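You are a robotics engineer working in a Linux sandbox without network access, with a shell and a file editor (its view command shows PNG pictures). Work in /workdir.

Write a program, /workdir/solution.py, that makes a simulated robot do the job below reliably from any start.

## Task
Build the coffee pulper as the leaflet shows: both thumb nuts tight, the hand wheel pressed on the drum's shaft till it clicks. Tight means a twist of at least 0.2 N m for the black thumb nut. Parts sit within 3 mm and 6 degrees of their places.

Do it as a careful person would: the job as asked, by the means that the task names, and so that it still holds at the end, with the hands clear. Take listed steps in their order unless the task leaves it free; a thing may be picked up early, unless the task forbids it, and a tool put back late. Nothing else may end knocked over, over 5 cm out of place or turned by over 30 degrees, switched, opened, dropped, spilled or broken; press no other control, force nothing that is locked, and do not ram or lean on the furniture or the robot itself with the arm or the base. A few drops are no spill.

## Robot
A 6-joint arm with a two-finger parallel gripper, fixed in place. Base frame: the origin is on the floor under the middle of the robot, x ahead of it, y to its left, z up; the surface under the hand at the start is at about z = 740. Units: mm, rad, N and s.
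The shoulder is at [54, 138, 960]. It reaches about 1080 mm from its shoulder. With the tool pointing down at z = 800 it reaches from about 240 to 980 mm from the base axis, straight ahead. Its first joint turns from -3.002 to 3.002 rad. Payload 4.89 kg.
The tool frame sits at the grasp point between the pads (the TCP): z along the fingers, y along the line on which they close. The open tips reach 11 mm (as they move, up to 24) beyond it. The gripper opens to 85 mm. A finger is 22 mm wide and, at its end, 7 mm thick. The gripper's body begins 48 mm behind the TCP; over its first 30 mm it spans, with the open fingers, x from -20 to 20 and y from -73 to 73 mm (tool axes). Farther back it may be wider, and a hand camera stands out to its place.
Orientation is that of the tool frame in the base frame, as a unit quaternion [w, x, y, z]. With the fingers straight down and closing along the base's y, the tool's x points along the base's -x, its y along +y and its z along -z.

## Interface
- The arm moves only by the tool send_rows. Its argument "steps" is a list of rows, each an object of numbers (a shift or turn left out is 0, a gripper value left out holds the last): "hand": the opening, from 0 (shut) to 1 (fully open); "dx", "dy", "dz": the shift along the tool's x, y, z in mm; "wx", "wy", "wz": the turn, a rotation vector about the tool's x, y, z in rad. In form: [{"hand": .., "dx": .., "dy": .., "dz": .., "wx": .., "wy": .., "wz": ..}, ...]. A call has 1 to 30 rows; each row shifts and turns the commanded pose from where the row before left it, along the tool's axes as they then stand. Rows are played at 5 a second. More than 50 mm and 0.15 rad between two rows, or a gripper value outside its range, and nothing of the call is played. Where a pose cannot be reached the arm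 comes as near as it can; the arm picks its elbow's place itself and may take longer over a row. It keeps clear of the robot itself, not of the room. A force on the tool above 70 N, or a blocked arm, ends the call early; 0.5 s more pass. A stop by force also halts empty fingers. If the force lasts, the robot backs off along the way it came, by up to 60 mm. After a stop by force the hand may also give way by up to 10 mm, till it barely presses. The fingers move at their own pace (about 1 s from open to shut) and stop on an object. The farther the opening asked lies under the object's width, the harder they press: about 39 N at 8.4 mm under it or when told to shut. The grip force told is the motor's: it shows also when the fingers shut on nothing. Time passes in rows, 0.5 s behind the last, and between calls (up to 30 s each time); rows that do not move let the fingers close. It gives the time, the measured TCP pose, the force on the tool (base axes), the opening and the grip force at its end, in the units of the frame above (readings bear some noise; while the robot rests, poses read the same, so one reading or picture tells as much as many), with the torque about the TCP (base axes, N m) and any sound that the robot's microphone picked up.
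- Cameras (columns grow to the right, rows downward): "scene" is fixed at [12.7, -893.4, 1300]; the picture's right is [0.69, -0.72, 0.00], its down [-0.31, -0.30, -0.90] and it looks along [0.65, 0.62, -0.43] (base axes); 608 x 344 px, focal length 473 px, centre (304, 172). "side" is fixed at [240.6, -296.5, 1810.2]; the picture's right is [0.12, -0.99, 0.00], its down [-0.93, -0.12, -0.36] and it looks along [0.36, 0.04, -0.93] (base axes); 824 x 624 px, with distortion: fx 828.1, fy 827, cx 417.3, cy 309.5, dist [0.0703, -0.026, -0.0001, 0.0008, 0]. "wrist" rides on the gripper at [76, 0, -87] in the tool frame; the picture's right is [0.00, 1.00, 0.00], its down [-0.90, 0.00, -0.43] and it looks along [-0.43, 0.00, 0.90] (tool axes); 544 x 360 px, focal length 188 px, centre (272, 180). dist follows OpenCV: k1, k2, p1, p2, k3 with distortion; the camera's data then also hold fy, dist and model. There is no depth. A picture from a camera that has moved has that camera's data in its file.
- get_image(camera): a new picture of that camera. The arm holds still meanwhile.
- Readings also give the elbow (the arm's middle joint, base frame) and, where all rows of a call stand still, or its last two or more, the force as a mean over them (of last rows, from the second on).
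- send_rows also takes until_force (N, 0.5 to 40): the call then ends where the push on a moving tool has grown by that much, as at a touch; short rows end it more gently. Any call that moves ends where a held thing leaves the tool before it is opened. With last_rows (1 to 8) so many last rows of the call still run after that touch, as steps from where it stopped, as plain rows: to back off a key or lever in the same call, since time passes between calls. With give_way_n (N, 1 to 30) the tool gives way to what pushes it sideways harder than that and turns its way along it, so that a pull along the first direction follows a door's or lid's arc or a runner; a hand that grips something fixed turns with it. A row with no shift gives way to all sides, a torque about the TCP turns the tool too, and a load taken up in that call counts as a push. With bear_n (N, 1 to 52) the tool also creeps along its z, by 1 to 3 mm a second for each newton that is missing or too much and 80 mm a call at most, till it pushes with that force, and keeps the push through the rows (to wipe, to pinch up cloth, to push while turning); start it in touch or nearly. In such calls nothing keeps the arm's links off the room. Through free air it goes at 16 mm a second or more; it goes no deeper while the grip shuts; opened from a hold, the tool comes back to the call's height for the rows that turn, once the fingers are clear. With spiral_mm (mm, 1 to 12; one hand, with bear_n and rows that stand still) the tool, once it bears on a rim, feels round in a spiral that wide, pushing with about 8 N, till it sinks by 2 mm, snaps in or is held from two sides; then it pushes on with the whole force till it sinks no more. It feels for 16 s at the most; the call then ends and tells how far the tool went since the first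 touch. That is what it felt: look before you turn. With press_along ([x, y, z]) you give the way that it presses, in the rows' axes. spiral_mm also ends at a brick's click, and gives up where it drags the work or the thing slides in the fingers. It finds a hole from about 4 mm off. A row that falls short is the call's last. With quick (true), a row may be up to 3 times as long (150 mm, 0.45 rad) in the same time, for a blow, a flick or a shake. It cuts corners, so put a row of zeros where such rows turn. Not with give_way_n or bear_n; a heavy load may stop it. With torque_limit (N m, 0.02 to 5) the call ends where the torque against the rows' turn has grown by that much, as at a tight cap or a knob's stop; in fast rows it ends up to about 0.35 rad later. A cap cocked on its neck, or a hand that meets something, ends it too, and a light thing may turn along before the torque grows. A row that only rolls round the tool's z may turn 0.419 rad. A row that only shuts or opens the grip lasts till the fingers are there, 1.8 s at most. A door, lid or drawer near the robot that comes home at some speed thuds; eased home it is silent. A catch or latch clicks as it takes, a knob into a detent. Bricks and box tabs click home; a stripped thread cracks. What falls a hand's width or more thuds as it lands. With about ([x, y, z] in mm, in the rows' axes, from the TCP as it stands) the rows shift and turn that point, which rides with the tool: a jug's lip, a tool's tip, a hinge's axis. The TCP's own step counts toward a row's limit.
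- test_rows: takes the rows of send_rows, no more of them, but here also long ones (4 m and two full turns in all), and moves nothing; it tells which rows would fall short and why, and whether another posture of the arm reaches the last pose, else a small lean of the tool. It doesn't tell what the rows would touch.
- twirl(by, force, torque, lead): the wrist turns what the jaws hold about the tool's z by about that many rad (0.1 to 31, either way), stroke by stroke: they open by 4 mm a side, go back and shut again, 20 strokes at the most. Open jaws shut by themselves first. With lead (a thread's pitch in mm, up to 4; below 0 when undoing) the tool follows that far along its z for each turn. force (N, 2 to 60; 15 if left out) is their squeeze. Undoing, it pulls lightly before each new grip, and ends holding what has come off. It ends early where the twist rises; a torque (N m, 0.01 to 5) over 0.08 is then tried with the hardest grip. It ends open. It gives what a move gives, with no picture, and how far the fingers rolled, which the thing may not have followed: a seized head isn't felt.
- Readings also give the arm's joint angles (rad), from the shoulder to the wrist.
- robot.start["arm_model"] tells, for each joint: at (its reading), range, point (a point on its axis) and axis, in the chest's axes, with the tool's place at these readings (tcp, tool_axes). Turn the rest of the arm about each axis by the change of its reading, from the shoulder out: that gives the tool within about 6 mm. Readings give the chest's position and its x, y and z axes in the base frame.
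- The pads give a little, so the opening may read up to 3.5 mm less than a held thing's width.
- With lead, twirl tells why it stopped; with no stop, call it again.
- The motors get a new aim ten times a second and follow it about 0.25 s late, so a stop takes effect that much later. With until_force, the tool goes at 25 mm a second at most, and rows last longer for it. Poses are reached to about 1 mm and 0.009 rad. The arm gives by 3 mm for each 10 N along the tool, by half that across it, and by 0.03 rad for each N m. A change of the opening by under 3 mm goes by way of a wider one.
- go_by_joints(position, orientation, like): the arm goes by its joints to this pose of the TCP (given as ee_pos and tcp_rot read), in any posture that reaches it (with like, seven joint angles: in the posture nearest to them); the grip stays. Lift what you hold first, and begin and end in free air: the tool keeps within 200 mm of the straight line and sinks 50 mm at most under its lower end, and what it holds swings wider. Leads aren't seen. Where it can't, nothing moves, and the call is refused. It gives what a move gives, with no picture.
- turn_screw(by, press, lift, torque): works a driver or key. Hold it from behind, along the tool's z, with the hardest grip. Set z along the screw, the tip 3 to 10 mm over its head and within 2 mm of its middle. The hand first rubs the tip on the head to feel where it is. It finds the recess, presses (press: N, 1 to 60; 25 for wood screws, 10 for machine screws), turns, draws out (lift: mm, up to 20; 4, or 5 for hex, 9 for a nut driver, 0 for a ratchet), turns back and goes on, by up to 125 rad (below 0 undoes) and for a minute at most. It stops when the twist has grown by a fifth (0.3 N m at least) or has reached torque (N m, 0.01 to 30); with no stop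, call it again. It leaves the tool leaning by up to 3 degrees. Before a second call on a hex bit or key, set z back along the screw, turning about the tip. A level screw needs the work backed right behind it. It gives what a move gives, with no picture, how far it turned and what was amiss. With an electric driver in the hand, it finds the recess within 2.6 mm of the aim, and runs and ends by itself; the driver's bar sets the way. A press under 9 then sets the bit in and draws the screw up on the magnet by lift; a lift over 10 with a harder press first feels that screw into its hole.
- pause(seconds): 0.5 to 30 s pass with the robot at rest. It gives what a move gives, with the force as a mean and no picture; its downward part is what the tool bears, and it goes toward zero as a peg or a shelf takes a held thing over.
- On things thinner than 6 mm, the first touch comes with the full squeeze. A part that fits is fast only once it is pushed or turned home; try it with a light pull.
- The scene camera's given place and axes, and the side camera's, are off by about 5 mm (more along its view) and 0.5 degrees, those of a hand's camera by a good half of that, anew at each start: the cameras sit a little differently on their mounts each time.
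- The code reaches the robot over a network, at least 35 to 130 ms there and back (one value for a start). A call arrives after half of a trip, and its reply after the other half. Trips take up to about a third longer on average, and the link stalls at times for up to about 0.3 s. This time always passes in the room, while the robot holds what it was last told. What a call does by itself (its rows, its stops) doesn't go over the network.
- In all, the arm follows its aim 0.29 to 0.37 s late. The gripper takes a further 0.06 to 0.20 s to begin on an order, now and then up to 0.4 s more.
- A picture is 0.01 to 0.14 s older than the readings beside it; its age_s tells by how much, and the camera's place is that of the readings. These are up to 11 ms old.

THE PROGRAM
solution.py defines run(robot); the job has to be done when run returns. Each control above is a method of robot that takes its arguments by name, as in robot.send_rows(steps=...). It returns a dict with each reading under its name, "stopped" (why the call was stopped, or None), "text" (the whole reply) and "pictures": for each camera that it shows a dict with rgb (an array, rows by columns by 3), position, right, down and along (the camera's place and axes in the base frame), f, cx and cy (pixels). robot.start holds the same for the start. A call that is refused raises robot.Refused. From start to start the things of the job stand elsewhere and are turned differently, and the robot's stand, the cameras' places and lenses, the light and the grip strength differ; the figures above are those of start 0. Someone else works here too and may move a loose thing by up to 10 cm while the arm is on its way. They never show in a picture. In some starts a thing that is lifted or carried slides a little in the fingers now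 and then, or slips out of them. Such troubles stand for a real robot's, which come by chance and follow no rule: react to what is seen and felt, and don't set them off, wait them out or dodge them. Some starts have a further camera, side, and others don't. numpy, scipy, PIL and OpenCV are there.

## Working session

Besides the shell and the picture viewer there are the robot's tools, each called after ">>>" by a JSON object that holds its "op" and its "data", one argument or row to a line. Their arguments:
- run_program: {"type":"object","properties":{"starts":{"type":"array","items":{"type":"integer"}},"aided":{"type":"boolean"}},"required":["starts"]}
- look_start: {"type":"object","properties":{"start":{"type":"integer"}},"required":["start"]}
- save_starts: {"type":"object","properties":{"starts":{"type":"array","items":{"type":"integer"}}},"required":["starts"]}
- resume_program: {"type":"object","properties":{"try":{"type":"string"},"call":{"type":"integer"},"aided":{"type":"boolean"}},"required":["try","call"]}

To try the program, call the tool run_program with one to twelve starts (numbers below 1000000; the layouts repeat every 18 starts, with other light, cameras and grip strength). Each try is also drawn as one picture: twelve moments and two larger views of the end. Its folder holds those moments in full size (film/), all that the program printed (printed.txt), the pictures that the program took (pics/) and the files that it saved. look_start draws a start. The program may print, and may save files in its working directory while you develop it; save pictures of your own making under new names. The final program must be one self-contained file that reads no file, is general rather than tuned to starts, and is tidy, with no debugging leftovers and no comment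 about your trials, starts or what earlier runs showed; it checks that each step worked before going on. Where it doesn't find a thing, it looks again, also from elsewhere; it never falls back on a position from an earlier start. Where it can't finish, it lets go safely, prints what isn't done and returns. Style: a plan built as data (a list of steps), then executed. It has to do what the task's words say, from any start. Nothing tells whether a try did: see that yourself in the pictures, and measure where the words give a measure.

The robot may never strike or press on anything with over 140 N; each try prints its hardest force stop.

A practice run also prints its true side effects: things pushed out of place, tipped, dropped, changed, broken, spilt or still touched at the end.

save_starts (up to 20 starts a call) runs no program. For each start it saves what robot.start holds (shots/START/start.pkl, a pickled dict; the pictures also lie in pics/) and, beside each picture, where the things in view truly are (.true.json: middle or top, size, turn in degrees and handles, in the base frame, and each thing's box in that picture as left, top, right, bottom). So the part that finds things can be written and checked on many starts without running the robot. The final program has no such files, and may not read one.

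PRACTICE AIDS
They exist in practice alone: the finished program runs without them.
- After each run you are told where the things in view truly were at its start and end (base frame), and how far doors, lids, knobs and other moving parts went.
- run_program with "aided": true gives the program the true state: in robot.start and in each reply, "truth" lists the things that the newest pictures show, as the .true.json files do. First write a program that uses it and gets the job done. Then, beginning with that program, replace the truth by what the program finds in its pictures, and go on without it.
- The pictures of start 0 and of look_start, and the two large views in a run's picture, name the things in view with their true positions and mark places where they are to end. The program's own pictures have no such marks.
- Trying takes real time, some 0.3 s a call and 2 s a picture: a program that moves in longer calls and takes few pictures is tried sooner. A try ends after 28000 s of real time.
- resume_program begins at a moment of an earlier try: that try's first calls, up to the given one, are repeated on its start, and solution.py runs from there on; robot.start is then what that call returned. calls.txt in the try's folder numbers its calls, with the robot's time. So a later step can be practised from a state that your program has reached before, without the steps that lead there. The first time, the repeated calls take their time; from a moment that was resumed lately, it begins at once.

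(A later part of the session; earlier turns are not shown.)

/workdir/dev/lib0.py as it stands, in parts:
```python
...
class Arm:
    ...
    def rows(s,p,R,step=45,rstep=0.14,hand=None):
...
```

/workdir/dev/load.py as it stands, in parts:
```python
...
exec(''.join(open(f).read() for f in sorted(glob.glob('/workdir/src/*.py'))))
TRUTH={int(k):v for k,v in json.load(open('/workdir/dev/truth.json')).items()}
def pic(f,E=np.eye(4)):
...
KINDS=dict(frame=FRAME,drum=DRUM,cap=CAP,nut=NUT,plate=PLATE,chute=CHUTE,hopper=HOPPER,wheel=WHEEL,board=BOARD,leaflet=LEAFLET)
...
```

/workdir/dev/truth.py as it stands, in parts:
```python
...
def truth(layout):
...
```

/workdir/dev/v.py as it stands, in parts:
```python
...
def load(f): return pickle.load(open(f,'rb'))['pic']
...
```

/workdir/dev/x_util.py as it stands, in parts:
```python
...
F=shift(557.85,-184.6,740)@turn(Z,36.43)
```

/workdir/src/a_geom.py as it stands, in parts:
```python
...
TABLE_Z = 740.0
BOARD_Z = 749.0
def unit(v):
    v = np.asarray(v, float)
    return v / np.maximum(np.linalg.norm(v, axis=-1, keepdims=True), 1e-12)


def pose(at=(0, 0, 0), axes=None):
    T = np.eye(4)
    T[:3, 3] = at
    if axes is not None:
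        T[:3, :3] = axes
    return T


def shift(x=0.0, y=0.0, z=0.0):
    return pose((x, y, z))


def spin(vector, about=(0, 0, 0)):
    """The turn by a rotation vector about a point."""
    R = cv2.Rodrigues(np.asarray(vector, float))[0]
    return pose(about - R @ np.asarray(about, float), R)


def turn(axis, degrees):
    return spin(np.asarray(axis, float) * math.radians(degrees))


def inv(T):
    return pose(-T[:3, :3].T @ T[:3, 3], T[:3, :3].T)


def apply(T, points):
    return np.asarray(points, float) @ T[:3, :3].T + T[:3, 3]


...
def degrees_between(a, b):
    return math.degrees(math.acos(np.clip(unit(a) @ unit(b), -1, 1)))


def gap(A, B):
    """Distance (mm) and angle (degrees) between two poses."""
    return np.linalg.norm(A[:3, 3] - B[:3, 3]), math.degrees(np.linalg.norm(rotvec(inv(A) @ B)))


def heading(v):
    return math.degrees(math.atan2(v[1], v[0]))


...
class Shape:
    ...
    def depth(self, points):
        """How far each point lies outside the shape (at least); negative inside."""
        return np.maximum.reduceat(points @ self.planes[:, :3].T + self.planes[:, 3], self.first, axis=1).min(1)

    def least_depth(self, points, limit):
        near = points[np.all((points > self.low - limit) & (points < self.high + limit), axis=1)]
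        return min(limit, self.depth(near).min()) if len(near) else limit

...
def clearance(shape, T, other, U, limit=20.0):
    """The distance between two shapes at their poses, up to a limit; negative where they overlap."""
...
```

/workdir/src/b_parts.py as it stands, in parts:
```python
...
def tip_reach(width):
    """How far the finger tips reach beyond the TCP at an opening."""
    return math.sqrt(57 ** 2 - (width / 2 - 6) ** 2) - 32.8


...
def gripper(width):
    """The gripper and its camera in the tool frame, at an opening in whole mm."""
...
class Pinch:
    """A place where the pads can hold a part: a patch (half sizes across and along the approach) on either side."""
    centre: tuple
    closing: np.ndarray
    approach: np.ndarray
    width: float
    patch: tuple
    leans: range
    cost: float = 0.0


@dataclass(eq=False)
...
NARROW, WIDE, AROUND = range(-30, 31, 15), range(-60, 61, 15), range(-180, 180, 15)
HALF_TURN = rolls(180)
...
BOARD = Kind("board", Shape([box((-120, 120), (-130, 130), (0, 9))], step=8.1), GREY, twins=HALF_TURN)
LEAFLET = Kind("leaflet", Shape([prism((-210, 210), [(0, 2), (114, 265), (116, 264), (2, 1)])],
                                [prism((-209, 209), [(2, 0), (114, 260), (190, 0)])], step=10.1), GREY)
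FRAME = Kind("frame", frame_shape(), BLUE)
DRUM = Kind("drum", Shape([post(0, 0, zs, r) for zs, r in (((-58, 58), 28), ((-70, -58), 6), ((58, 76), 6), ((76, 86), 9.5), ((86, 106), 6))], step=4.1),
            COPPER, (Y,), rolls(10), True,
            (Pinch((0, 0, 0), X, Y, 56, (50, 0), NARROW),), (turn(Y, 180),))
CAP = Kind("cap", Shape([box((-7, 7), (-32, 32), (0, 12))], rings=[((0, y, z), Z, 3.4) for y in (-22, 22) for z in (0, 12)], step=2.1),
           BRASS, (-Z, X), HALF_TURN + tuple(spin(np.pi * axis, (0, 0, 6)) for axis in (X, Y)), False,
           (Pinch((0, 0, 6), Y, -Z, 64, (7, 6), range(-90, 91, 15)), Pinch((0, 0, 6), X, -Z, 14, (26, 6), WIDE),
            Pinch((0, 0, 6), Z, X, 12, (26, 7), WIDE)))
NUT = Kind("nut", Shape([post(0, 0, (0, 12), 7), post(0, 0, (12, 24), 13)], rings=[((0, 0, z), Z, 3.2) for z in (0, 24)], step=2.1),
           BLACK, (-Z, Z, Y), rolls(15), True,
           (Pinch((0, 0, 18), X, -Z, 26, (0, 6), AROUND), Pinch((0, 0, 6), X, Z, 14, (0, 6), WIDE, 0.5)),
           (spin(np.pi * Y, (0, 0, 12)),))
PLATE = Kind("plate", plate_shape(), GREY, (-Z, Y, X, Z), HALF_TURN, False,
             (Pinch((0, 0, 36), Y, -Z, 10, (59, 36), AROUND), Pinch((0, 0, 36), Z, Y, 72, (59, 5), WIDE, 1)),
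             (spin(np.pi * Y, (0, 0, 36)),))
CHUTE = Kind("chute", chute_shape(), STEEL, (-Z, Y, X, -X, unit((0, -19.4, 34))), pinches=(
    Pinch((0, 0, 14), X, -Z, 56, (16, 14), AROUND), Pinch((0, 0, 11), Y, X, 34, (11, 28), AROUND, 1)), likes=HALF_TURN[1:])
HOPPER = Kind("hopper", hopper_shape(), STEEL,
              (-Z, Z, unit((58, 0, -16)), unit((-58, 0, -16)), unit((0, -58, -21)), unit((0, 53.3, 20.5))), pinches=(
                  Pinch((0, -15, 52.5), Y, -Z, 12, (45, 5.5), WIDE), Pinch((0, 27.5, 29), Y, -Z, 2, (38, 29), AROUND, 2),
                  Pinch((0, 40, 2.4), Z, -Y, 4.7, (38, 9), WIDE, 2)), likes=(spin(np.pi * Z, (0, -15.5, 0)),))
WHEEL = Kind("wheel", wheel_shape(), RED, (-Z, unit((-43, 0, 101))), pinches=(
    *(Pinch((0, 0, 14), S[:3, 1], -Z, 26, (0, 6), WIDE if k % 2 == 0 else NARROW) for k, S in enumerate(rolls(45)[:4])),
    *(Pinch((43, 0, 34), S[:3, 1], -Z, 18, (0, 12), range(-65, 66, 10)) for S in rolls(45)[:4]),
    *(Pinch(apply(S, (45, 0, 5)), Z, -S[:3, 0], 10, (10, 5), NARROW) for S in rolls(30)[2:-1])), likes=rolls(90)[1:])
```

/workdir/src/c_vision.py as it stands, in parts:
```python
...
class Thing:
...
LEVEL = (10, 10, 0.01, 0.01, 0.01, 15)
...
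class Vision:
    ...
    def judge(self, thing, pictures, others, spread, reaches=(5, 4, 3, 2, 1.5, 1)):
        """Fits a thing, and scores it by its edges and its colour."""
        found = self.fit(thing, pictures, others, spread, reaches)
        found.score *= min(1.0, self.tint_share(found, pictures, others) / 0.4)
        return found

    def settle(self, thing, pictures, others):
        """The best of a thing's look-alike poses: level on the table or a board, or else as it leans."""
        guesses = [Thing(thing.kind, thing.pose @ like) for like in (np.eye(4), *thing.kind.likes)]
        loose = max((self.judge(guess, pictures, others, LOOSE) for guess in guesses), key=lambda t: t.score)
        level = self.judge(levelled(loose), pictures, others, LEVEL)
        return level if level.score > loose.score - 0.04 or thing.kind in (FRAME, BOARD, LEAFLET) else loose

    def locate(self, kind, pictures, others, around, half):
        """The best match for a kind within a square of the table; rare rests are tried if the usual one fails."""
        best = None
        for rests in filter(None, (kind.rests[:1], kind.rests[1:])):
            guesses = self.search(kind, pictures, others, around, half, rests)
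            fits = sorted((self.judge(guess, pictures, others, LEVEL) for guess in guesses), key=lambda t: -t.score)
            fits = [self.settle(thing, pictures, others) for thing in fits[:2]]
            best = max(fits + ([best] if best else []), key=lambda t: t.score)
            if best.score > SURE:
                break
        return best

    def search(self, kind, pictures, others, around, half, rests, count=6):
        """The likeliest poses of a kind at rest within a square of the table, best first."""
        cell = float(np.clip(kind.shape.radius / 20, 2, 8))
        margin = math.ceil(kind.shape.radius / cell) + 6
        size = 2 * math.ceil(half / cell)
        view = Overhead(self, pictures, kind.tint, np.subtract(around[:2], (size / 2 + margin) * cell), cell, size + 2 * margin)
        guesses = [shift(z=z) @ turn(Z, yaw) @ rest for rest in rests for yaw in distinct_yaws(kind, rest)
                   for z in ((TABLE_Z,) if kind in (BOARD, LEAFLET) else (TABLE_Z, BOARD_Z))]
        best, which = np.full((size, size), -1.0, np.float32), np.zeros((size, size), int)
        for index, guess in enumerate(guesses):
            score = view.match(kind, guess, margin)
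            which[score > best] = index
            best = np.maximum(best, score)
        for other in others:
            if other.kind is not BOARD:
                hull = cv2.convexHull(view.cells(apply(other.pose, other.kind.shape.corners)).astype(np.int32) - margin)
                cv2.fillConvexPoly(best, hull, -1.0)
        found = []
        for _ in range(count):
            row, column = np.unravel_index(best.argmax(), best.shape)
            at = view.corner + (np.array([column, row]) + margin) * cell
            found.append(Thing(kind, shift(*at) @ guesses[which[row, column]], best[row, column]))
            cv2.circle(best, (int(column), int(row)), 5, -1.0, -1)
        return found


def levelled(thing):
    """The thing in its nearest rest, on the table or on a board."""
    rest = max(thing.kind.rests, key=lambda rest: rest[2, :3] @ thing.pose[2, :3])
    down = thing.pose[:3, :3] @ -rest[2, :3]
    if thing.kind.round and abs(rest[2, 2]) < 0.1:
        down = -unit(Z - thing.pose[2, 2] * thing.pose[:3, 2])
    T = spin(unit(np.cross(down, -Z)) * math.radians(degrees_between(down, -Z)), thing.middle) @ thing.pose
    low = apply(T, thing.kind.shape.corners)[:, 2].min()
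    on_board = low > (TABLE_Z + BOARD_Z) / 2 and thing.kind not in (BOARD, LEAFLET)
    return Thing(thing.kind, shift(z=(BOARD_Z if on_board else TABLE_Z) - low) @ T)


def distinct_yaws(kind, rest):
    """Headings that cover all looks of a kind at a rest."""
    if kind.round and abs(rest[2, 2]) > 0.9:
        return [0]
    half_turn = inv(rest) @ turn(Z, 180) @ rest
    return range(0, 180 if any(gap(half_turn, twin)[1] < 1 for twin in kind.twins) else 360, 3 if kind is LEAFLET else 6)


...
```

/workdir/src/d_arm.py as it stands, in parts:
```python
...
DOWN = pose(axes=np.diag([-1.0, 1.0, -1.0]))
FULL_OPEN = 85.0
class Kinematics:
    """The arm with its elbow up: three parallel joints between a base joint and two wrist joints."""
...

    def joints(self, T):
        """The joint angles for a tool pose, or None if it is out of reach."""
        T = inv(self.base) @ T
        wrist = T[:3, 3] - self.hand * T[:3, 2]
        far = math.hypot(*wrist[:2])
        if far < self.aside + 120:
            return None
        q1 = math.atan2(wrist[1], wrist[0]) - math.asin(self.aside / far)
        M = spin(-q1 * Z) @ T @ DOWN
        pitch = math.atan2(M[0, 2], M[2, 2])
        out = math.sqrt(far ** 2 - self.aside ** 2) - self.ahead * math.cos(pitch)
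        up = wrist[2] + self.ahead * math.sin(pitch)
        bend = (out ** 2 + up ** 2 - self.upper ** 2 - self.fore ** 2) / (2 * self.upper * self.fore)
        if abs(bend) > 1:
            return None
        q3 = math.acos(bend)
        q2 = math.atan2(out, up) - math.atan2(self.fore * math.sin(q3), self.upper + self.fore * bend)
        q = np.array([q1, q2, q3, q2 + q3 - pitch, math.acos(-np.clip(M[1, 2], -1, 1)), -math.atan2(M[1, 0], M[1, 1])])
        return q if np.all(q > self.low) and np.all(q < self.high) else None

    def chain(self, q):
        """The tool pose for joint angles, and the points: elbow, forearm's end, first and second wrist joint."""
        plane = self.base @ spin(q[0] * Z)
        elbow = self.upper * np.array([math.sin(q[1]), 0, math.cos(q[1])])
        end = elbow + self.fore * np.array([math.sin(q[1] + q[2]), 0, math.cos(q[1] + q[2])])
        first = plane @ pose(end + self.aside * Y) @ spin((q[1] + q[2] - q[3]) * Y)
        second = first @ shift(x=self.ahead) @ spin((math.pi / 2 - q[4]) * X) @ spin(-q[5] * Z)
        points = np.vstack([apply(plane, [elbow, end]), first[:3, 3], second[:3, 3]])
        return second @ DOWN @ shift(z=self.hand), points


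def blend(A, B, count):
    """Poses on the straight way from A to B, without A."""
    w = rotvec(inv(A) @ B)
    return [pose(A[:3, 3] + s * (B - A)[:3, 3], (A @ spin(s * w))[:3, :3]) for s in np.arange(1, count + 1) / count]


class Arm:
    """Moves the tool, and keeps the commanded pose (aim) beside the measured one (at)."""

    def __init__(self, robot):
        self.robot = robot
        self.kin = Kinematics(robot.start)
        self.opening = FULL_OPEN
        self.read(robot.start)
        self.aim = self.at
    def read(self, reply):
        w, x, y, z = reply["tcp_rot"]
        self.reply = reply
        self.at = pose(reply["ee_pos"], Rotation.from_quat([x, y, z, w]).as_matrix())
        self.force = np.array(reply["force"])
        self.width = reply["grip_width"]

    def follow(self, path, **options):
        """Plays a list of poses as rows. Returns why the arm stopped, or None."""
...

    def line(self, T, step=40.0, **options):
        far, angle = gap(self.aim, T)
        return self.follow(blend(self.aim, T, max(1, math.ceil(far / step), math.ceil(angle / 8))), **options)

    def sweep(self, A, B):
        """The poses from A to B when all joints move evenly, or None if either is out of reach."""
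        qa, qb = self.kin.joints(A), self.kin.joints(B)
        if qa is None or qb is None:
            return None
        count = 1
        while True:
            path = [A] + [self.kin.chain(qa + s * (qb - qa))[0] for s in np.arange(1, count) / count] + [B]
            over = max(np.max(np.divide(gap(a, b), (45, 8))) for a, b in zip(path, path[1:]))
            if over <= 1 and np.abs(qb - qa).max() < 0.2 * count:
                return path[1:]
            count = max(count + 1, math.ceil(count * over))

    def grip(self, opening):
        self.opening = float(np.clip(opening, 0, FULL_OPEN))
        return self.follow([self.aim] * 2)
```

View /tmp/m2.png

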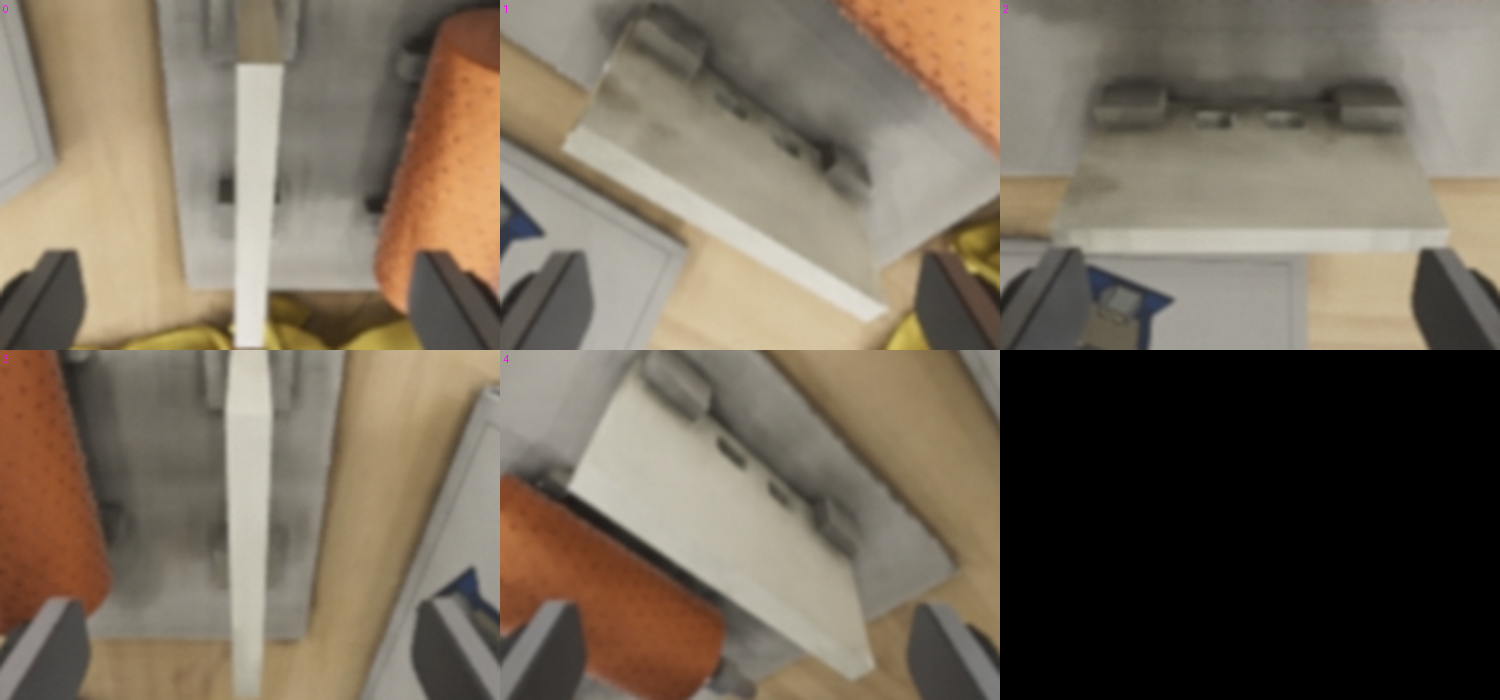

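```bash
cd /workdir && python3 - <<'E'
import json
T=json.load(open('dev/truth.json'))
print([[round(t['yaw']-v[1]['yaw'])%360 for t in v if 'plate' in t['name']][0] for v in T.values()])
s=open('src/d_arm.py').read()
i=s.index('    def joints(self, T):'); j=s.index('    def chain(self, q):')
s=s[:i]+'''    def joints(self, T):
        """The joint angles for a tool pose, or for an array of them; NaN where it is out of reach."""
        T = inv(self.base) @ T @ shift(z=-self.hand) @ DOWN
        x, y, z = np.moveaxis(T[..., :3, 3], -1, 0)
        far = np.where(np.hypot(x, y) > self.aside + 120, np.hypot(x, y), np.nan)
        q1 = np.arctan2(y, x) - np.arcsin(self.aside / far)
        c, s = np.cos(q1)[..., None], np.sin(q1)[..., None]
        ahead, side = c * T[..., 0, :] + s * T[..., 1, :], c * T[..., 1, :] - s * T[..., 0, :]
        pitch = np.arctan2(ahead[..., 2], T[..., 2, 2])
        out, up = np.sqrt(far ** 2 - self.aside ** 2) - self.ahead * np.cos(pitch), z + self.ahead * np.sin(pitch)
        q3 = np.arccos(np.clip((out ** 2 + up ** 2 - self.upper ** 2 - self.fore ** 2) / (2 * self.upper * self.fore), -1, 1))
        q2 = np.arctan2(out, up) - np.arctan2(self.fore * np.sin(q3), self.upper + self.fore * np.cos(q3))
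        q = np.stack([q1, q2, q3, q2 + q3 - pitch, np.arccos(np.clip(-side[..., 2], -1, 1)), -np.arctan2(side[..., 0], side[..., 1])], -1)
        return np.where(((q > self.low) & (q < self.high)).all(-1, keepdims=True), q, np.nan)

    def reaches(self, T):
        return not np.isnan(self.joints(T)).any()

'''+s[j:]
i=s.index('    def sweep(self, A, B):'); j=s.index('    def grip(self')
s=s[:i]+'''    def grip(self, opening):
        self.opening = float(np.clip(opening, 0, FULL_OPEN))
        return self.follow([self.aim] * 2)

    def settle(self, T, point=(0, 0, 0)):
        """Corrects the aim till a point of the tool really is where the pose T has it."""
        for count in range(7):
            miss = apply(T, point) - apply(self.at, point)
            if np.linalg.norm(miss * (1, 1, 0.7)) < 0.35 + 0.07 * count:
                break
            self.follow([pose(0.7 * miss) @ self.aim] * 2)
'''
s=s.replace('''        return second @ DOWN @ shift(z=self.hand), points
''','''        return second @ DOWN @ shift(z=self.hand), points

    def sweep(self, A, B):
        """The poses after A on the way to B when all joints move evenly, one for each row."""
        qa, qb = self.joints(A), self.joints(B)
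        count = 1
        while True:
            path = [A] + [self.chain(qa + s * (qb - qa))[0] for s in np.arange(1, count) / count] + [B]
            over = max(np.max(np.divide(gap(a, b), (40, 7.5))) for a, b in zip(path, path[1:]))
            if over <= 1 and np.abs(qb - qa).max() < 0.2 * count:
                return path[1:]
            count = max(count + 1, math.ceil(count * over))
''')
open('src/d_arm.py','w').write(s)

s=open('src/b_parts.py').read()
s=s.replace('''    leans: range
    cost: float = 0.0
''','''    leans: range
    cost: float = 0.0
    slides: tuple = (0,)
''')
s=s.replace("Pinch((0, 0, 6), Y, -Z, 64, (7, 6), range(-90, 91, 15))","Pinch((0, 0, 6), Y, -Z, 64, (7, 6), range(-90, 91, 15), slides=(0, 4, -4, 7.5, -7.5))")
s=s.replace("Pinch((0, 0, 14), X, -Z, 56, (16, 14), AROUND)","Pinch((0, 0, 14), X, -Z, 56, (16, 14), AROUND, slides=(0, 5, -5))")
s=s.replace("(-Z, Y, X, Z), HALF_TURN, False,\n             (Pinch(","(-Z, Y, X, Z), pinches=\n             (Pinch(").replace("             (spin(np.pi * Y, (0, 0, 36)),))","             likes=(spin(np.pi * Y, (0, 0, 36)),))")
open('src/b_parts.py','w').write(s)
E
cat > src/e_plan.py <<'E'


# ---------------------------------------------------------------- planning

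LINK_RADIUS = 52.0
CRUISE_ROOM = 20.0
BACK = 45.0
LIFT = ((0, 0, 30),)
PICK_SPARE, RELEASE_SPARE = 10, 6


class Mishap(Exception):
    """Something did not go as planned; the step may be tried again."""


def opening_for(width, spare):
    return round(min(width + spare, FULL_OPEN))


@dataclass(eq=False)
class Grasp:
    """The tool's pose in a part's frame."""
    kind: Kind
    tool: np.ndarray
    width: float
    cost: float = 0.0

    @cached_property
    def fits(self):
        """Whether the gripper gets to this hold without touching the part elsewhere."""
        stations = [(2, 0, 0.5)] + [(PICK_SPARE, back, 1.5) for back in (0, 15, 30, BACK)]
        return all(clearance(gripper(opening_for(self.width, spare)), self.tool @ shift(z=-back), self.kind.shape, np.eye(4), 2) > least
                   for spare, back, least in stations)

    def part_at(self, tool):
        return Thing(self.kind, tool @ inv(self.tool))


@lru_cache(maxsize=None)
def all_grasps(kind):
    grasps = []
    for pinch in kind.pinches:
        for lean, bite, slide, flip in itertools.product(pinch.leans, (6, 9, 12, 16, 22), pinch.slides, (1, -1)):
            c, s = math.cos(math.radians(lean)), math.sin(math.radians(lean))
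            approach, closing = c * pinch.approach + s * np.cross(pinch.closing, pinch.approach), flip * pinch.closing
            edge = 1 / max(abs(s) / max(pinch.patch[0], 3), abs(c) / max(pinch.patch[1], 3))
            axes = np.stack([np.cross(closing, approach), closing, approach], 1)
            tool = pose(pinch.centre, axes) @ shift(slide, 0, bite - edge - tip_reach(pinch.width))
            cost = pinch.cost + max((10 - bite) / 4, (bite - 12) / 10, 0) + abs(slide) / 15 + 0.5 * abs(s)
            grasps.append(Grasp(kind, tool, pinch.width, cost))
    return grasps


class Bench:
    """The things on the table, and the ways that the arm can take among them."""

    def __init__(self, kin):
        self.kin = kin
        self.things = []
        self.cruise_floor = TABLE_Z + 265

    def others(self, thing):
        return [other for other in self.things if other is not thing]

    def room(self, T, width, things, held=None, floor=TABLE_Z, limit=CRUISE_ROOM):
        """How far the arm, the gripper and a held part keep from the things and the floor; negative out of reach."""
        q = self.kin.joints(T)
        if np.isnan(q).any():
            return -math.inf
        knots = np.vstack([self.kin.chain(q)[1], apply(T, (0, 0, -200))])
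        links = np.linspace(knots[:-1], knots[1:], 8).reshape(-1, 3)
        bodies = [(gripper(round(width)), T)] + ([(held.kind.shape, T @ inv(held.tool))] if held else [])
        room = min(limit, links[:, 2].min() - LINK_RADIUS - TABLE_Z, *(apply(U, shape.corners)[:, 2].min() - floor for shape, U in bodies))
        for thing in things:
            if room > 0:
                room = min(room, thing.kind.shape.least_depth(apply(inv(thing.pose), links), LINK_RADIUS + room) - LINK_RADIUS,
                           *(clearance(shape, U, thing.kind.shape, thing.pose, room) for shape, U in bodies))
        return room

    def raised(self, T, z):
        """The pose lifted to a height, and drawn in toward the robot as far as the reach demands."""
        inward = unit((self.kin.base - T)[:3, 3] * (1, 1, 0))
        for step in range(0, 301, 15):
            U = pose(step * inward + max(z - T[2, 3], 0) * Z) @ T
            if self.kin.reaches(U):
                return U
        return None

    def route(self, A, B, width, held):
        """The rows of the lowest clear way from A to B: up, across and down."""
        def clear(start, rows, least, floor):
            halves = [T for a, b in zip([start] + rows, rows) for T in blend(a, b, 2)]
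            return all(self.room(T, width, self.things, held, floor, least + 1) > least for T in halves)

        ends = [min(self.room(T, width, self.things, held) - 1.5, 10) for T in (A, B)]
        for rise in (0, 25, 50, 80, 120, 170, 230, 300):
            up, over = (self.raised(T, min(A[2, 3], B[2, 3]) + rise) for T in (A, B))
            if up is None or over is None:
                break
            legs = [(A, straight(A, up, 25), ends[0], TABLE_Z), (over, straight(over, B, 25), ends[1], TABLE_Z),
                    (up, self.kin.sweep(up, over), CRUISE_ROOM - 1, self.cruise_floor)]
            if all(clear(*leg) for leg in legs):
                rising, sinking, crossing = (leg[1] for leg in legs)
                return rising + rising[-1:] + crossing + [over] + sinking + [B]
        raise Mishap("there is no clear way for the arm")

    def bearing(self, point):
        return heading(point - self.kin.base[:3, 3])

    def viewpoint(self, target, width, held, distance, side=0.0, yaw=0.0, lean=0.0):
        """A clear tool pose that shows a point from about this distance, to one side of the picture."""
        choices = itertools.product((0, 20, 35, 50), (0, 40, 80, 140, 220), (0, 30, -30, 60, -60))
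        for more_lean, farther, more_yaw in sorted(choices, key=lambda c: c[0] / 20 + c[1] / 60 + abs(c[2]) / 30):
            far = distance + farther
            T = pose(target) @ turn(Z, self.bearing(target) + yaw + more_yaw) @ turn(Y, -lean - more_lean) @ DOWN
            T = T @ shift(0.12 * far - 76, side * far, 87 - far)
            if self.room(T, width, self.things, held, self.cruise_floor) >= CRUISE_ROOM:
                return T
        raise Mishap("there is no place to look from")


class Site:
    """A pose at which a part is taken up or set down, and the offsets by which it comes there.

    It keeps the cost of each grasp at each twin of the pose. Collisions are worked out only for those that look best.
    """

    def __init__(self, bench, part, T, way=LIFT, spare=PICK_SPARE, grasps=None, least=1.5):
        self.bench, self.part, self.pose, self.way, self.spare, self.least = bench, part, T, np.array(way, float), spare, least
        self.grasps = grasps or all_grasps(part.kind)
        self.poses = T @ np.array(part.kind.twins)
        tools = self.poses[:, None] @ np.array([grasp.tool for grasp in self.grasps])
        q, lean = bench.kin.joints(tools), np.degrees(np.arccos(np.clip(-tools[..., 2, 2], -1, 1)))
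        costs = (lean / 50) ** 2 + 0.08 * q[..., 5] ** 2 + (0.3 / q[..., 2]) ** 2 + [grasp.cost / 2 for grasp in self.grasps]
        body_height = tools[..., 2, 3] - 100 * tools[..., 2, 2]
        self.costs = np.where((lean < 105) & (body_height > TABLE_Z + 39) & ~np.isnan(costs), costs, np.inf)
        self.checked = np.zeros(costs.shape, bool)

    def check(self, twin, index):
        grasp = self.grasps[index]
        T, wide = self.poses[twin] @ grasp.tool, opening_for(grasp.width, self.spare)
        stations = [(T, wide, 0), (T, grasp.width, 0), (T @ shift(z=-BACK), wide, 3), (T @ shift(z=-BACK / 2), wide, 0),
                    *((pose(offset) @ T, grasp.width, 0) for offset in (*self.way, self.way[-1] / 2))]
        room = 12.0 if self.bench.kin.reaches(np.array([U for U, _, _ in stations])) and grasp.fits else 0.0
        for U, width, extra in stations:
            if room > self.least:
                room = self.bench.room(U, width, self.bench.others(self.part), limit=room + extra) - extra
        self.costs[twin, index] += 3 / room - 0.25 if room > self.least else np.inf
        self.checked[twin, index] = True

    def only(self, grasp):
        """This site for a part that is held already."""
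        return Site(self.bench, self.part, self.pose, self.way, self.spare, [grasp], 0.3)


@dataclass
class Move:
    grasp: Grasp
    start: np.ndarray
    end: np.ndarray
    target: Site
    cost: float


def link(source, target):
    """The cheapest way to carry a part from one site to another in one grasp, or None."""
    while True:
        totals = source.costs.min(0) + target.costs.min(0)
        index = totals.argmin()
        if np.isinf(totals[index]):
            return None
        twins = [site.costs[:, index].argmin() for site in (source, target)]
        unchecked = [(site, twin) for site, twin in zip((source, target), twins) if not site.checked[twin, index]]
        if not unchecked:
            return Move(source.grasps[index], source.poses[twins[0]], target.poses[twins[1]], target, totals[index])
        site, twin = unchecked[-1]
        site.check(twin, index)


def first_move(source, goal, make_rests):
    """The first move toward the goal: straight there, or to a rest where the part can be taken anew."""
    direct = link(source, goal)
    if direct and direct.cost < 10:
        return direct
    rests, onward = make_rests(), [(0.0, goal)]
    for _ in range(2):
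        onward = [(cost + move.cost, rest) for rest in rests for cost, site in onward[:6] for move in [link(rest, site)] if move]
        onward.sort(key=lambda entry: entry[0])
        moves = [(cost + move.cost, move) for cost, rest in onward for move in [link(source, rest)] if move]
        if moves:
            cost, move = min(moves, key=lambda entry: entry[0])
            return direct if direct and direct.cost < cost + 2 else move
    if not direct:
        raise Mishap("there is no way to grasp it")
    return direct
E
python3 - <<'E'
s=open('/workdir/src/d_arm.py').read()
s=s.replace('''class Arm:''','''def straight(A, B, step):
    """The rows from A to B, none longer than a step."""
    far, angle = gap(A, B)
    return blend(A, B, max(math.ceil(far / step - 1e-6), math.ceil(angle / 7.5 - 1e-6), 0))


class Arm:''')
s=s.replace('''    def line(self, T, step=40.0, **options):
        far, angle = gap(self.aim, T)
        return self.follow(blend(self.aim, T, max(1, math.ceil(far / step), math.ceil(angle / 8))), **options)
''','''    def line(self, T, step, **options):
        return self.follow(straight(self.aim, T, step), **options)
''')
s=s.replace("np.arange(1, count + 1) / count]\n\n\ndef straight","np.linspace(0, 1, count + 1)[1:]]\n\n\ndef straight")
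open('/workdir/src/d_arm.py','w').write(s)

s=open('/workdir/src/c_vision.py').read()
s=s.replace('''            if other.kind is not BOARD:
''','''            if other.kind is not BOARD or kind is BOARD:
''')
s=s.replace("for z in ((TABLE_Z,) if kind in (BOARD, LEAFLET) else (TABLE_Z, BOARD_Z))]","for z in ((TABLE_Z, BOARD_Z) if kind.pinches else (TABLE_Z,))]")
s=s.replace("and thing.kind not in (BOARD, LEAFLET)","and thing.kind.pinches")
s=s.replace("or thing.kind in (FRAME, BOARD, LEAFLET) else loose","or not thing.kind.pinches else loose")
s=s.replace('''            fits = sorted((self.judge(guess, pictures, others, LEVEL) for guess in guesses), key=lambda t: -t.score)
            fits = [self.settle(thing, pictures, others) for thing in fits[:2]]
''','''            guesses = [guess for guess in guesses if guess.score > 0.8 * guesses[0].score]
            fits = sorted((self.judge(guess, pictures, others, LEVEL) for guess in guesses), key=lambda t: -t.score)
            fits = [self.settle(thing, pictures, others) for thing in fits[:2]]
''')
open('/workdir/src/c_vision.py','w').write(s)
E
cat > dev/p1.py <<'E'
exec(open('/workdir/dev/load.py').read())
G=pickle.load(open('/workdir/dev/gt.pkl','rb'))
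UP=lambda h:((0,0,h),)
SE=[(DRUM,shift(z=74)@turn(Y,90),UP(18),[]),(CAP,shift(67,0,80),UP(28),[]),(CAP,shift(-67,0,80),UP(28),[]),(NUT,shift(67,22,98),UP(10),[]),(NUT,shift(-67,22,98),UP(10),[]),
    (PLATE,shift(0,-39.5,32),UP(53),[]),(CHUTE,shift(0,-66.5,9),((0,-5,27),(0,-4,11),(0,0,9)),[]),(HOPPER,shift(z=104),UP(18),[]),
    (WHEEL,shift(86,0,74)@turn(Y,90),((27,0,0),),[shift(x,y,162) for x,y in ((30,-15),(-30,-15),(0,-40),(0,8))])]
def desc(T): return f'lean{degrees_between(T[:3,2],-Z):.0f}'
for L in map(int,sys.argv[1:]):
    st=pickle.load(open(f'/workdir/shots/{L}/start.pkl','rb')); b=Bench(Kinematics(st)); b.cruise_floor=TABLE_Z+50
    b.things=[Thing(KINDS[n],p) for n,p in G[L][1]]; F=b.things[0].pose; done=[]
    az=b.bearing(F[:3,3]); 
    spots=[shift(60,0,740)@turn(Z,az+d)@shift(r) for r in (450,520,400,600) for d in (0,15,-15,30,-30)]
    for k,S,way,per in SE:
        part=[t for t in b.things if t.kind is k and t not in done][0]; t0=time.time(); line=f'{L} {k.name:7s}'
        spot=max(spots,key=lambda s:min(min(t.kind.shape.depth(apply(inv(t.pose),s[None,:3,3]))[0],150) for t in b.others(part) if t.kind is not BOARD))
        goal=Site(b,part,F@S,np.array(way)@F[:3,:3].T,RELEASE_SPARE)
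        def rests(): return [Site(b,part,spot@turn(Z,y)@r) for r in k.rests for y in distinct_yaws(k,r)[::5]]+[Site(b,part,F@p@turn(Z,y)) for p in per for y in range(0,360,30)]
        for n in range(4):
            try: m=first_move(Site(b,part,part.pose),goal,rests)
            except Mishap as e: line+=' FAIL'; break
            line+=f' [{m.cost:.1f} w{m.grasp.width:.0f} g{m.grasp.cost:.1f} {desc(m.start@m.grasp.tool)}>{desc(m.end@m.grasp.tool)} z{m.end[2,3]:.0f}]'
            try: 
                b.things.remove(part); r=b.route(shift(z=30)@m.start@m.grasp.tool,pose(m.target.way[0])@m.end@m.grasp.tool,m.grasp.width,m.grasp); line+=f'{len(r)}'
            except Mishap: line+='NOROUTE'
            b.things.append(part); part.pose=m.end
            if m.target is goal: break
        part.pose=F@S@(shift(z=-6) if k is NUT else np.eye(4)); done.append(part); print(line,f'{time.time()-t0:.0f}s',flush=True)
E
export OMP_NUM_THREADS=1; time (python3 dev/p1.py 0 1 > /tmp/a.txt & python3 dev/p1.py 11 17 > /tmp/b.txt; wait); cat /tmp/a.txt /tmp/b.txt
```

```text
[90, 90, 90, 90, 90, 90, 90, 90, 90, 90, 90, 90, 90, 90, 90, 90, 90, 90]
0 drum    [1.9 w56 g0.2 lean0>lean50 z814]31 1s
0 cap     [2.5 w64 g0.8 lean0>lean0 z820]15 2s
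0 cap     [2.6 w64 g0.8 lean0>lean0 z820]30 1s
0 nut     [0.3 w26 g0.0 lean0>lean0 z838]19 1s
0 nut     [0.3 w26 g0.0 lean0>lean0 z838]15 1s
0 plate   [1.0 w10 g0.2 lean0>lean0 z772]28 0s
0 chute   [1.2 w56 g0.3 lean0>lean0 z749]30 0s
0 hopper  [0.8 w12 g0.1 lean15>lean15 z844]25 0s
0 wheel   [3.4 w18 g0.4 lean45>lean60 z814]41 1s
1 drum    [2.0 w56 g0.2 lean0>lean50 z814]32 1s
1 cap     [2.5 w64 g0.8 lean0>lean0 z820]22 1s
1 cap     [2.9 w64 g1.5 lean14>lean0 z820]17 1s
1 nut     [0.5 w26 g0.0 lean0>lean0 z838]16 0s
1 nut     [0.5 w26 g0.0 lean0>lean0 z838]24 1s
1 plate   [1.3 w10 g0.2 lean0>lean0 z772]24 0s
1 chute   [0.9 w56 g0.3 lean0>lean0 z749]26 0s
1 hopper  [0.2 w12 g0.0 lean0>lean0 z844]22 0s
1 wheel   [0.3 w18 g0.0 lean5>lean5 z902]27 [5.9 w10 g0.2 lean90>lean60 z814]27 2s
11 drum    FAIL 2s
11 cap     [2.6 w64 g0.8 lean0>lean0 z820]17 3s
11 cap     FAIL 11s
11 nut     [4.4 w14 g1.8 lean30>lean60 z753]32 [3.9 w26 g1.4 lean45>lean45 z838]28 12s
11 nut     [0.3 w26 g0.0 lean0>lean0 z838]16 0s
11 plate   [3.4 w10 g1.2 lean30>lean30 z772]33 0s
11 chute   [1.4 w56 g0.3 lean0>lean0 z749]34 1s
11 hopper  [0.6 w12 g0.0 lean0>lean0 z844]31 0s
11 wheel   [2.4 w18 g0.3 lean40>lean55 z814]44 1s
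17 drum    [2.0 w56 g0.2 lean0>lean50 z814]24 1s
17 cap     [2.5 w64 g0.8 lean0>lean0 z820]22 2s
17 cap     [2.5 w64 g0.8 lean0>lean0 z820]18 1s
17 nut     [3.8 w26 g0.7 lean30>lean60 z838]27 7s
17 nut     [0.3 w26 g0.0 lean0>lean0 z838]16 0s
17 plate   [1.1 w10 g0.2 lean0>lean0 z772]19 0s
17 chute   [0.6 w56 g0.3 lean0>lean0 z749]20 0s
17 hopper  [0.6 w12 g0.0 lean0>lean0 z844]19 0s
17 wheel   [2.4 w18 g0.4 lean41>lean45 z814]36 0s
real	0m42.425s
user	0m56.683s
sys	0m0.354s
```

```bash
cd /workdir && cat > /tmp/a.py <<'E'
exec(open('/workdir/dev/load.py').read())
from collections import Counter
G=pickle.load(open('/workdir/dev/gt.pkl','rb')); L=11
st=pickle.load(open(f'/workdir/shots/{L}/start.pkl','rb')); b=Bench(Kinematics(st))
b.things=[Thing(KINDS[n],p) for n,p in G[L][1]]
for z in (760,800,850,900,950): print(z,max(r for r in range(700,1000) if b.kin.reaches(pose((60+r,0,z))@DOWN)))
for part in (b.things[1],b.things[5]):
    s=Site(b,part,part.pose); idx=np.argwhere(np.isfinite(s.costs)); print(part.kind.name,len(idx)); rows=[]
    for w,i in idx:
        g=s.grasps[i]; T=s.poses[w]@g.tool
        if not g.fits: continue
        reach=[b.kin.reaches(U) for U in (T@shift(z=-45),shift(z=30)@T)]
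        r=[(b.room(T,opening_for(g.width,10),[t]),t.kind.name) for t in b.others(part)]+[(b.room(T,g.width,[]),'a table')]
        rows.append((min(r),reach,g.width,round(degrees_between(T[:3,2],-Z)),round(g.cost,2)))
    rows.sort(key=lambda r:-r[0][0])
    for r in rows[:8]: print(r)
    print('reachable'); 
    for r in [r for r in rows if all(r[1])][:6]: print(r)
E
python3 /tmp/a.py
```

```text
760 921
800 918
850 912
900 902
950 889
drum 450
((20.0, 'a table'), [True, True], 56, 10, 1.0)
((20.0, 'a table'), [True, True], 56, 10, 1.0)
((np.float64(17.679123376854925), 'board'), [True, True], 56, 18, 1.13)
((np.float64(17.679123376854925), 'board'), [True, True], 56, 18, 1.13)
((np.float64(17.147534668161043), 'chute'), [True, True], 56, 18, 1.13)
((np.float64(17.147534668161043), 'chute'), [True, True], 56, 18, 1.13)
((np.float64(17.11257995336605), 'plate'), [True, True], 56, 0, 1.0)
((np.float64(17.11257995336605), 'plate'), [True, True], 56, 0, 1.0)
reachable
((20.0, 'a table'), [True, True], 56, 10, 1.0)
((20.0, 'a table'), [True, True], 56, 10, 1.0)
((np.float64(17.679123376854925), 'board'), [True, True], 56, 18, 1.13)
((np.float64(17.679123376854925), 'board'), [True, True], 56, 18, 1.13)
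((np.float64(17.147534668161043), 'chute'), [True, True], 56, 18, 1.13)
((np.float64(17.147534668161043), 'chute'), [True, True], 56, 18, 1.13)
cap 732
((np.float64(3.1672675558383823), 'board'), [True, True], 64, 15, 1.4)
((np.float64(3.1672675558383787), 'board'), [True, True], 64, 15, 1.4)
((np.float64(2.1748282471856157), 'board'), [True, True], 64, 15, 1.13)
((np.float64(2.1748282471856157), 'board'), [True, True], 64, 15, 1.13)
((np.float64(1.0330774191356937), 'hopper'), [True, True], 64, 15, 1.63)
((np.float64(1.0330774191356937), 'hopper'), [True, True], 64, 15, 1.63)
((np.float64(0.6126714357916683), 'frame'), [True, True], 64, 15, 1.4)
((np.float64(0.6126714357916683), 'frame'), [True, True], 64, 15, 1.4)
reachable
((np.float64(3.1672675558383823), 'board'), [True, True], 64, 15, 1.4)
((np.float64(3.1672675558383787), 'board'), [True, True], 64, 15, 1.4)
((np.float64(2.1748282471856157), 'board'), [True, True], 64, 15, 1.13)
((np.float64(2.1748282471856157), 'board'), [True, True], 64, 15, 1.13)
((np.float64(1.0330774191356937), 'hopper'), [True, True], 64, 15, 1.63)
((np.float64(1.0330774191356937), 'hopper'), [True, True], 64, 15, 1.63)
```

```bash
cd /workdir && cat > /tmp/a.py <<'E'
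exec(open('/workdir/dev/load.py').read())
G=pickle.load(open('/workdir/dev/gt.pkl','rb'))
for L in range(18):
    st=pickle.load(open(f'/workdir/shots/{L}/start.pkl','rb')); b=Bench(Kinematics(st))
    b.things=[Thing(KINDS[n],p) for n,p in G[L][1]]; F=b.things[0].pose
    az=b.bearing(F[:3,3]); out=[]
    for lean in (-30,0,30):
        ok=[]
        for back in (0,45):
            m=0
            for th in range(0,70,1):
                if any(b.kin.reaches(F@shift(z=74)@turn(X,th)@turn(Y,lean)@turn(Z,f)@DOWN@shift(z=-back-17)) for f in (0,180)): m=th
            ok.append(m)
        out.append(ok)
    print(L,'r',round(np.hypot(F[0,3]-60,F[1,3])),'front vs outward',round((heading(-F[:3,1])-az+180)%360-180),out)
g=[g for g in all_grasps(DRUM) if abs(g.tool[1,2])>0.999][0]
for th in range(26,52,2):
    T=F@shift(z=74)@turn(X,th)@DOWN@shift(z=3-tip_reach(56)); print(th,[round(b.room(T,w,b.things[:1]),1) for w in (56,60,62)],end='; ')
E
python3 /tmp/a.py; export OMP_NUM_THREADS=1; (python3 dev/p1.py 2 3 4 5 6 7 8 > /tmp/a.txt & python3 dev/p1.py 9 10 12 13 14 15 16 > /tmp/b.txt; wait); cat /tmp/a.txt /tmp/b.txt | grep -E "FAIL|NOROUTE|\] *[0-9]* \[|\[([4-9]|[0-9][0-9])\.|wheel"
```

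```text
0 r 532 front vs outward -33 [[69, 69], [69, 69], [69, 69]]
1 r 746 front vs outward -100 [[69, 69], [69, 69], [66, 39]]
2 r 665 front vs outward 21 [[50, 39], [58, 48], [69, 67]]
3 r 665 front vs outward 90 [[69, 69], [69, 69], [69, 69]]
4 r 676 front vs outward -111 [[69, 69], [69, 69], [69, 69]]
5 r 666 front vs outward -91 [[69, 69], [69, 69], [69, 69]]
6 r 665 front vs outward -91 [[69, 69], [69, 69], [69, 69]]
7 r 680 front vs outward 4 [[52, 42], [51, 42], [58, 48]]
8 r 607 front vs outward -32 [[69, 69], [69, 68], [69, 54]]
9 r 681 front vs outward -141 [[69, 69], [69, 69], [69, 69]]
10 r 466 front vs outward 109 [[69, 69], [69, 69], [68, 69]]
11 r 796 front vs outward 16 [[16, 11], [25, 20], [37, 31]]
12 r 537 front vs outward 75 [[69, 69], [69, 69], [69, 69]]
13 r 614 front vs outward 13 [[69, 56], [69, 59], [69, 69]]
14 r 525 front vs outward 31 [[69, 69], [69, 69], [69, 69]]
15 r 625 front vs outward -99 [[69, 69], [69, 69], [69, 69]]
16 r 698 front vs outward -113 [[69, 69], [69, 69], [69, 69]]
17 r 720 front vs outward -179 [[69, 69], [69, 69], [69, 69]]
26 [np.float64(-0.7), np.float64(-2.1), np.float64(-2.8)]; 28 [np.float64(0.1), np.float64(-1.2), np.float64(-1.9)]; 30 [np.float64(1.0), np.float64(-0.3), np.float64(-0.9)]; 32 [np.float64(1.9), np.float64(0.7), np.float64(0.1)]; 34 [np.float64(2.8), np.float64(1.6), np.float64(1.0)]; 36 [np.float64(3.5), np.float64(2.2), np.float64(1.9)]; 38 [np.float64(4.2), np.float64(3.1), np.float64(2.7)]; 40 [np.float64(4.9), np.float64(3.9), np.float64(3.5)]; 42 [np.float64(5.6), np.float64(4.7), np.float64(4.3)]; 44 [np.float64(6.4), np.float64(5.6), np.float64(5.2)]; 46 [np.float64(7.2), np.float64(6.4), np.float64(6.1)]; 48 [np.float64(8.0), np.float64(7.3), np.float64(6.5)]; 50 [np.float64(8.9), np.float64(7.3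), np.float64(6.3)]; 2 wheel   [2.6 w18 g0.3 lean35>lean55 z814]51 1s
3 cap     [1.7 w14 g1.0 lean0>lean0 z740]33 [2.3 w64 g0.8 lean0>lean0 z820]19 6s
3 wheel   [2.4 w18 g0.3 lean35>lean55 z814]39 0s
4 wheel   [0.3 w18 g0.0 lean7>lean5 z902]21 [3.5 w18 g0.5 lean65>lean50 z814]NOROUTE 3s
5 wheel   [0.3 w18 g0.0 lean5>lean5 z902]31 [5.4 w10 g0.4 lean90>lean45 z814]29 2s
6 wheel   [0.3 w18 g0.0 lean5>lean5 z902]24 [5.4 w10 g0.4 lean90>lean45 z814]29 2s
7 chute   [0.2 w56 g0.0 lean0>lean0 z740]15 [0.9 w56 g0.3 lean0>lean0 z749]30 2s
7 wheel   [3.1 w18 g0.3 lean35>lean55 z814]58 1s
8 wheel   [2.6 w18 g0.4 lean45>lean45 z814]37 0s
9 wheel   [2.4 w18 g0.4 lean55>lean35 z814]NOROUTE 0s
10 wheel   [3.0 w18 g0.4 lean41>lean60 z814]35 0s
12 wheel   [2.9 w18 g0.4 lean45>lean60 z814]49 1s
13 wheel   [2.4 w18 g0.3 lean35>lean55 z814]49 1s
14 wheel   [2.2 w18 g0.4 lean45>lean45 z814]35 0s
15 cap     [1.6 w14 g1.0 lean0>lean0 z740]21 [2.4 w64 g0.8 lean0>lean0 z820]21 4s
15 hopper  [0.2 w12 g0.0 lean0>lean0 z740]29 [0.3 w12 g0.0 lean0>lean0 z844]21 2s
15 wheel   [0.3 w18 g0.0 lean5>lean5 z902]19 [5.4 w10 g0.4 lean90>lean45 z814]29 2s
16 wheel   [0.1 w18 g0.0 lean5>lean5 z902]18 [5.5 w10 g0.4 lean90>lean45 z814]35 2s
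```

```bash
cd /workdir && sed -i 's/COPPER, (Y,), rolls(10), True/COPPER, (Y,), rolls(5), True/; s/(Pinch((0, 0, 0), X, Y, 56, (50, 0), NARROW),)/(Pinch((0, 0, 0), X, Y, 56, (50, 0), WIDE),)/' src/b_parts.py && grep -n "DRUM" -A2 src/b_parts.py | head; cat > /tmp/a.py <<'E'
exec(open('/workdir/dev/load.py').read())
G=pickle.load(open('/workdir/dev/gt.pkl','rb')); L=11
st=pickle.load(open(f'/workdir/shots/{L}/start.pkl','rb')); b=Bench(Kinematics(st))
b.things=[Thing(KINDS[n],p) for n,p in G[L][1]]
part=b.things[5]
s=Site(b,part,part.pose); idx=np.argwhere(np.isfinite(s.costs)); rows=[]
for w,i in idx:
    g=s.grasps[i]; T=s.poses[w]@g.tool
    if not g.fits or w: continue
    wide=opening_for(g.width,10)
    r=[min([(round(float(b.room(U,wd,[t])),1),t.kind.name) for t in b.others(part)]) for U,wd in ((T,wide),(T,g.width),(T@shift(z=-22),wide),(T@shift(z=-45),wide),(shift(z=15)@T,g.width),(shift(z=30)@T,g.width))]
    rows.append((r,g.width,round(degrees_between(T[:3,2],-Z)),round(g.cost,2)))
rows.sort(key=lambda r:-min(r[0])[0])
for r in rows[:5]: print(r)
print(clearance(part.kind.shape,part.pose,HOPPER.shape,b.things[6].pose,50),clearance(part.kind.shape,part.pose,FRAME.shape,b.things[0].pose,50),clearance(part.kind.shape,part.pose,BOARD.shape,b.things[10].pose,50))
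E
python3 /tmp/a.py; python3 dev/p1.py 11 | head -1
```

```text
128:DRUM = Kind("drum", Shape([post(0, 0, zs, r) for zs, r in (((-58, 58), 28), ((-70, -58), 6), ((58, 76), 6), ((76, 86), 9.5), ((86, 106), 6))], step=4.1),
129-            COPPER, (Y,), rolls(5), True,
130-            (Pinch((0, 0, 0), X, Y, 56, (50, 0), WIDE),), (turn(Y, 180),))
([(2.2, 'board'), (0.8, 'board'), (7.0, 'frame'), (17.8, 'hopper'), (6.9, 'hopper'), (11.1, 'hopper')], 64, 15, 1.13)
([(1.0, 'hopper'), (0.7, 'board'), (9.3, 'hopper'), (12.9, 'hopper'), (4.5, 'hopper'), (8.7, 'hopper')], 64, 15, 1.63)
([(0.6, 'hopper'), (1.7, 'hopper'), (6.9, 'hopper'), (12.5, 'hopper'), (3.6, 'hopper'), (8.7, 'hopper')], 64, 0, 1.5)
([(0.6, 'hopper'), (1.7, 'hopper'), (6.9, 'hopper'), (12.5, 'hopper'), (3.6, 'hopper'), (8.7, 'hopper')], 64, 0, 1.5)
([(0.6, 'hopper'), (2.3, 'hopper'), (5.8, 'hopper'), (12.9, 'hopper'), (2.3, 'hopper'), (9.0, 'hopper')], 64, 0, 0.75)
23.854336635465007 50 7.393919975487293
11 drum    FAIL 3sTraceback (most recent call last):
  File "/workdir/dev/p1.py", line 27, in <module>
    part.pose=F@S@(shift(z=-6) if k is NUT else np.eye(4)); done.append(part); print(line,f'{time.time()-t0:.0f}s',flush=True)
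                                                                               ~~~~~^^^^^^^^^^^^^^^^^^^^^^^^^^^^^^^^^^^^^^^^^^
BrokenPipeError: [Errno 32] Broken pipe
Exception ignored on flushing sys.stdout:
BrokenPipeError: [Errno 32] Broken pipe
```

```bash
cd /workdir && cat > /tmp/a.py <<'E'
exec(open('/workdir/dev/load.py').read())
G=pickle.load(open('/workdir/dev/gt.pkl','rb')); L=11
st=pickle.load(open(f'/workdir/shots/{L}/start.pkl','rb')); b=Bench(Kinematics(st))
b.things=[Thing(KINDS[n],p) for n,p in G[L][1]]; F=b.things[0].pose
part=b.things[1]
s=Site(b,part,F@shift(z=74)@turn(Y,90)); idx=np.argwhere(np.isfinite(s.costs)); rows=[]
for w,i in idx:
    g=s.grasps[i]; T=s.poses[w]@g.tool
    if not g.fits: continue
    wide=opening_for(g.width,6); a=(inv(F)@T)[:3,2]
    if b.room(T,wide,b.things[:1])<0.5: continue
    r=[min([(round(float(b.room(U,wd,[t])),1),t.kind.name[:2]) for t in b.others(part)]) for U,wd in ((T,wide),(T@shift(z=-22),wide),(T@shift(z=-45),wide),(shift(z=18)@T,g.width))]
    rows.append((r,a.round(2),round(g.cost,2),b.kin.joints(T).round(2)))
rows.sort(key=lambda r:-r[0][0][0])
for r in rows[:14]: print(*r)
E
python3 /tmp/a.py
```

```text
(no output)
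```

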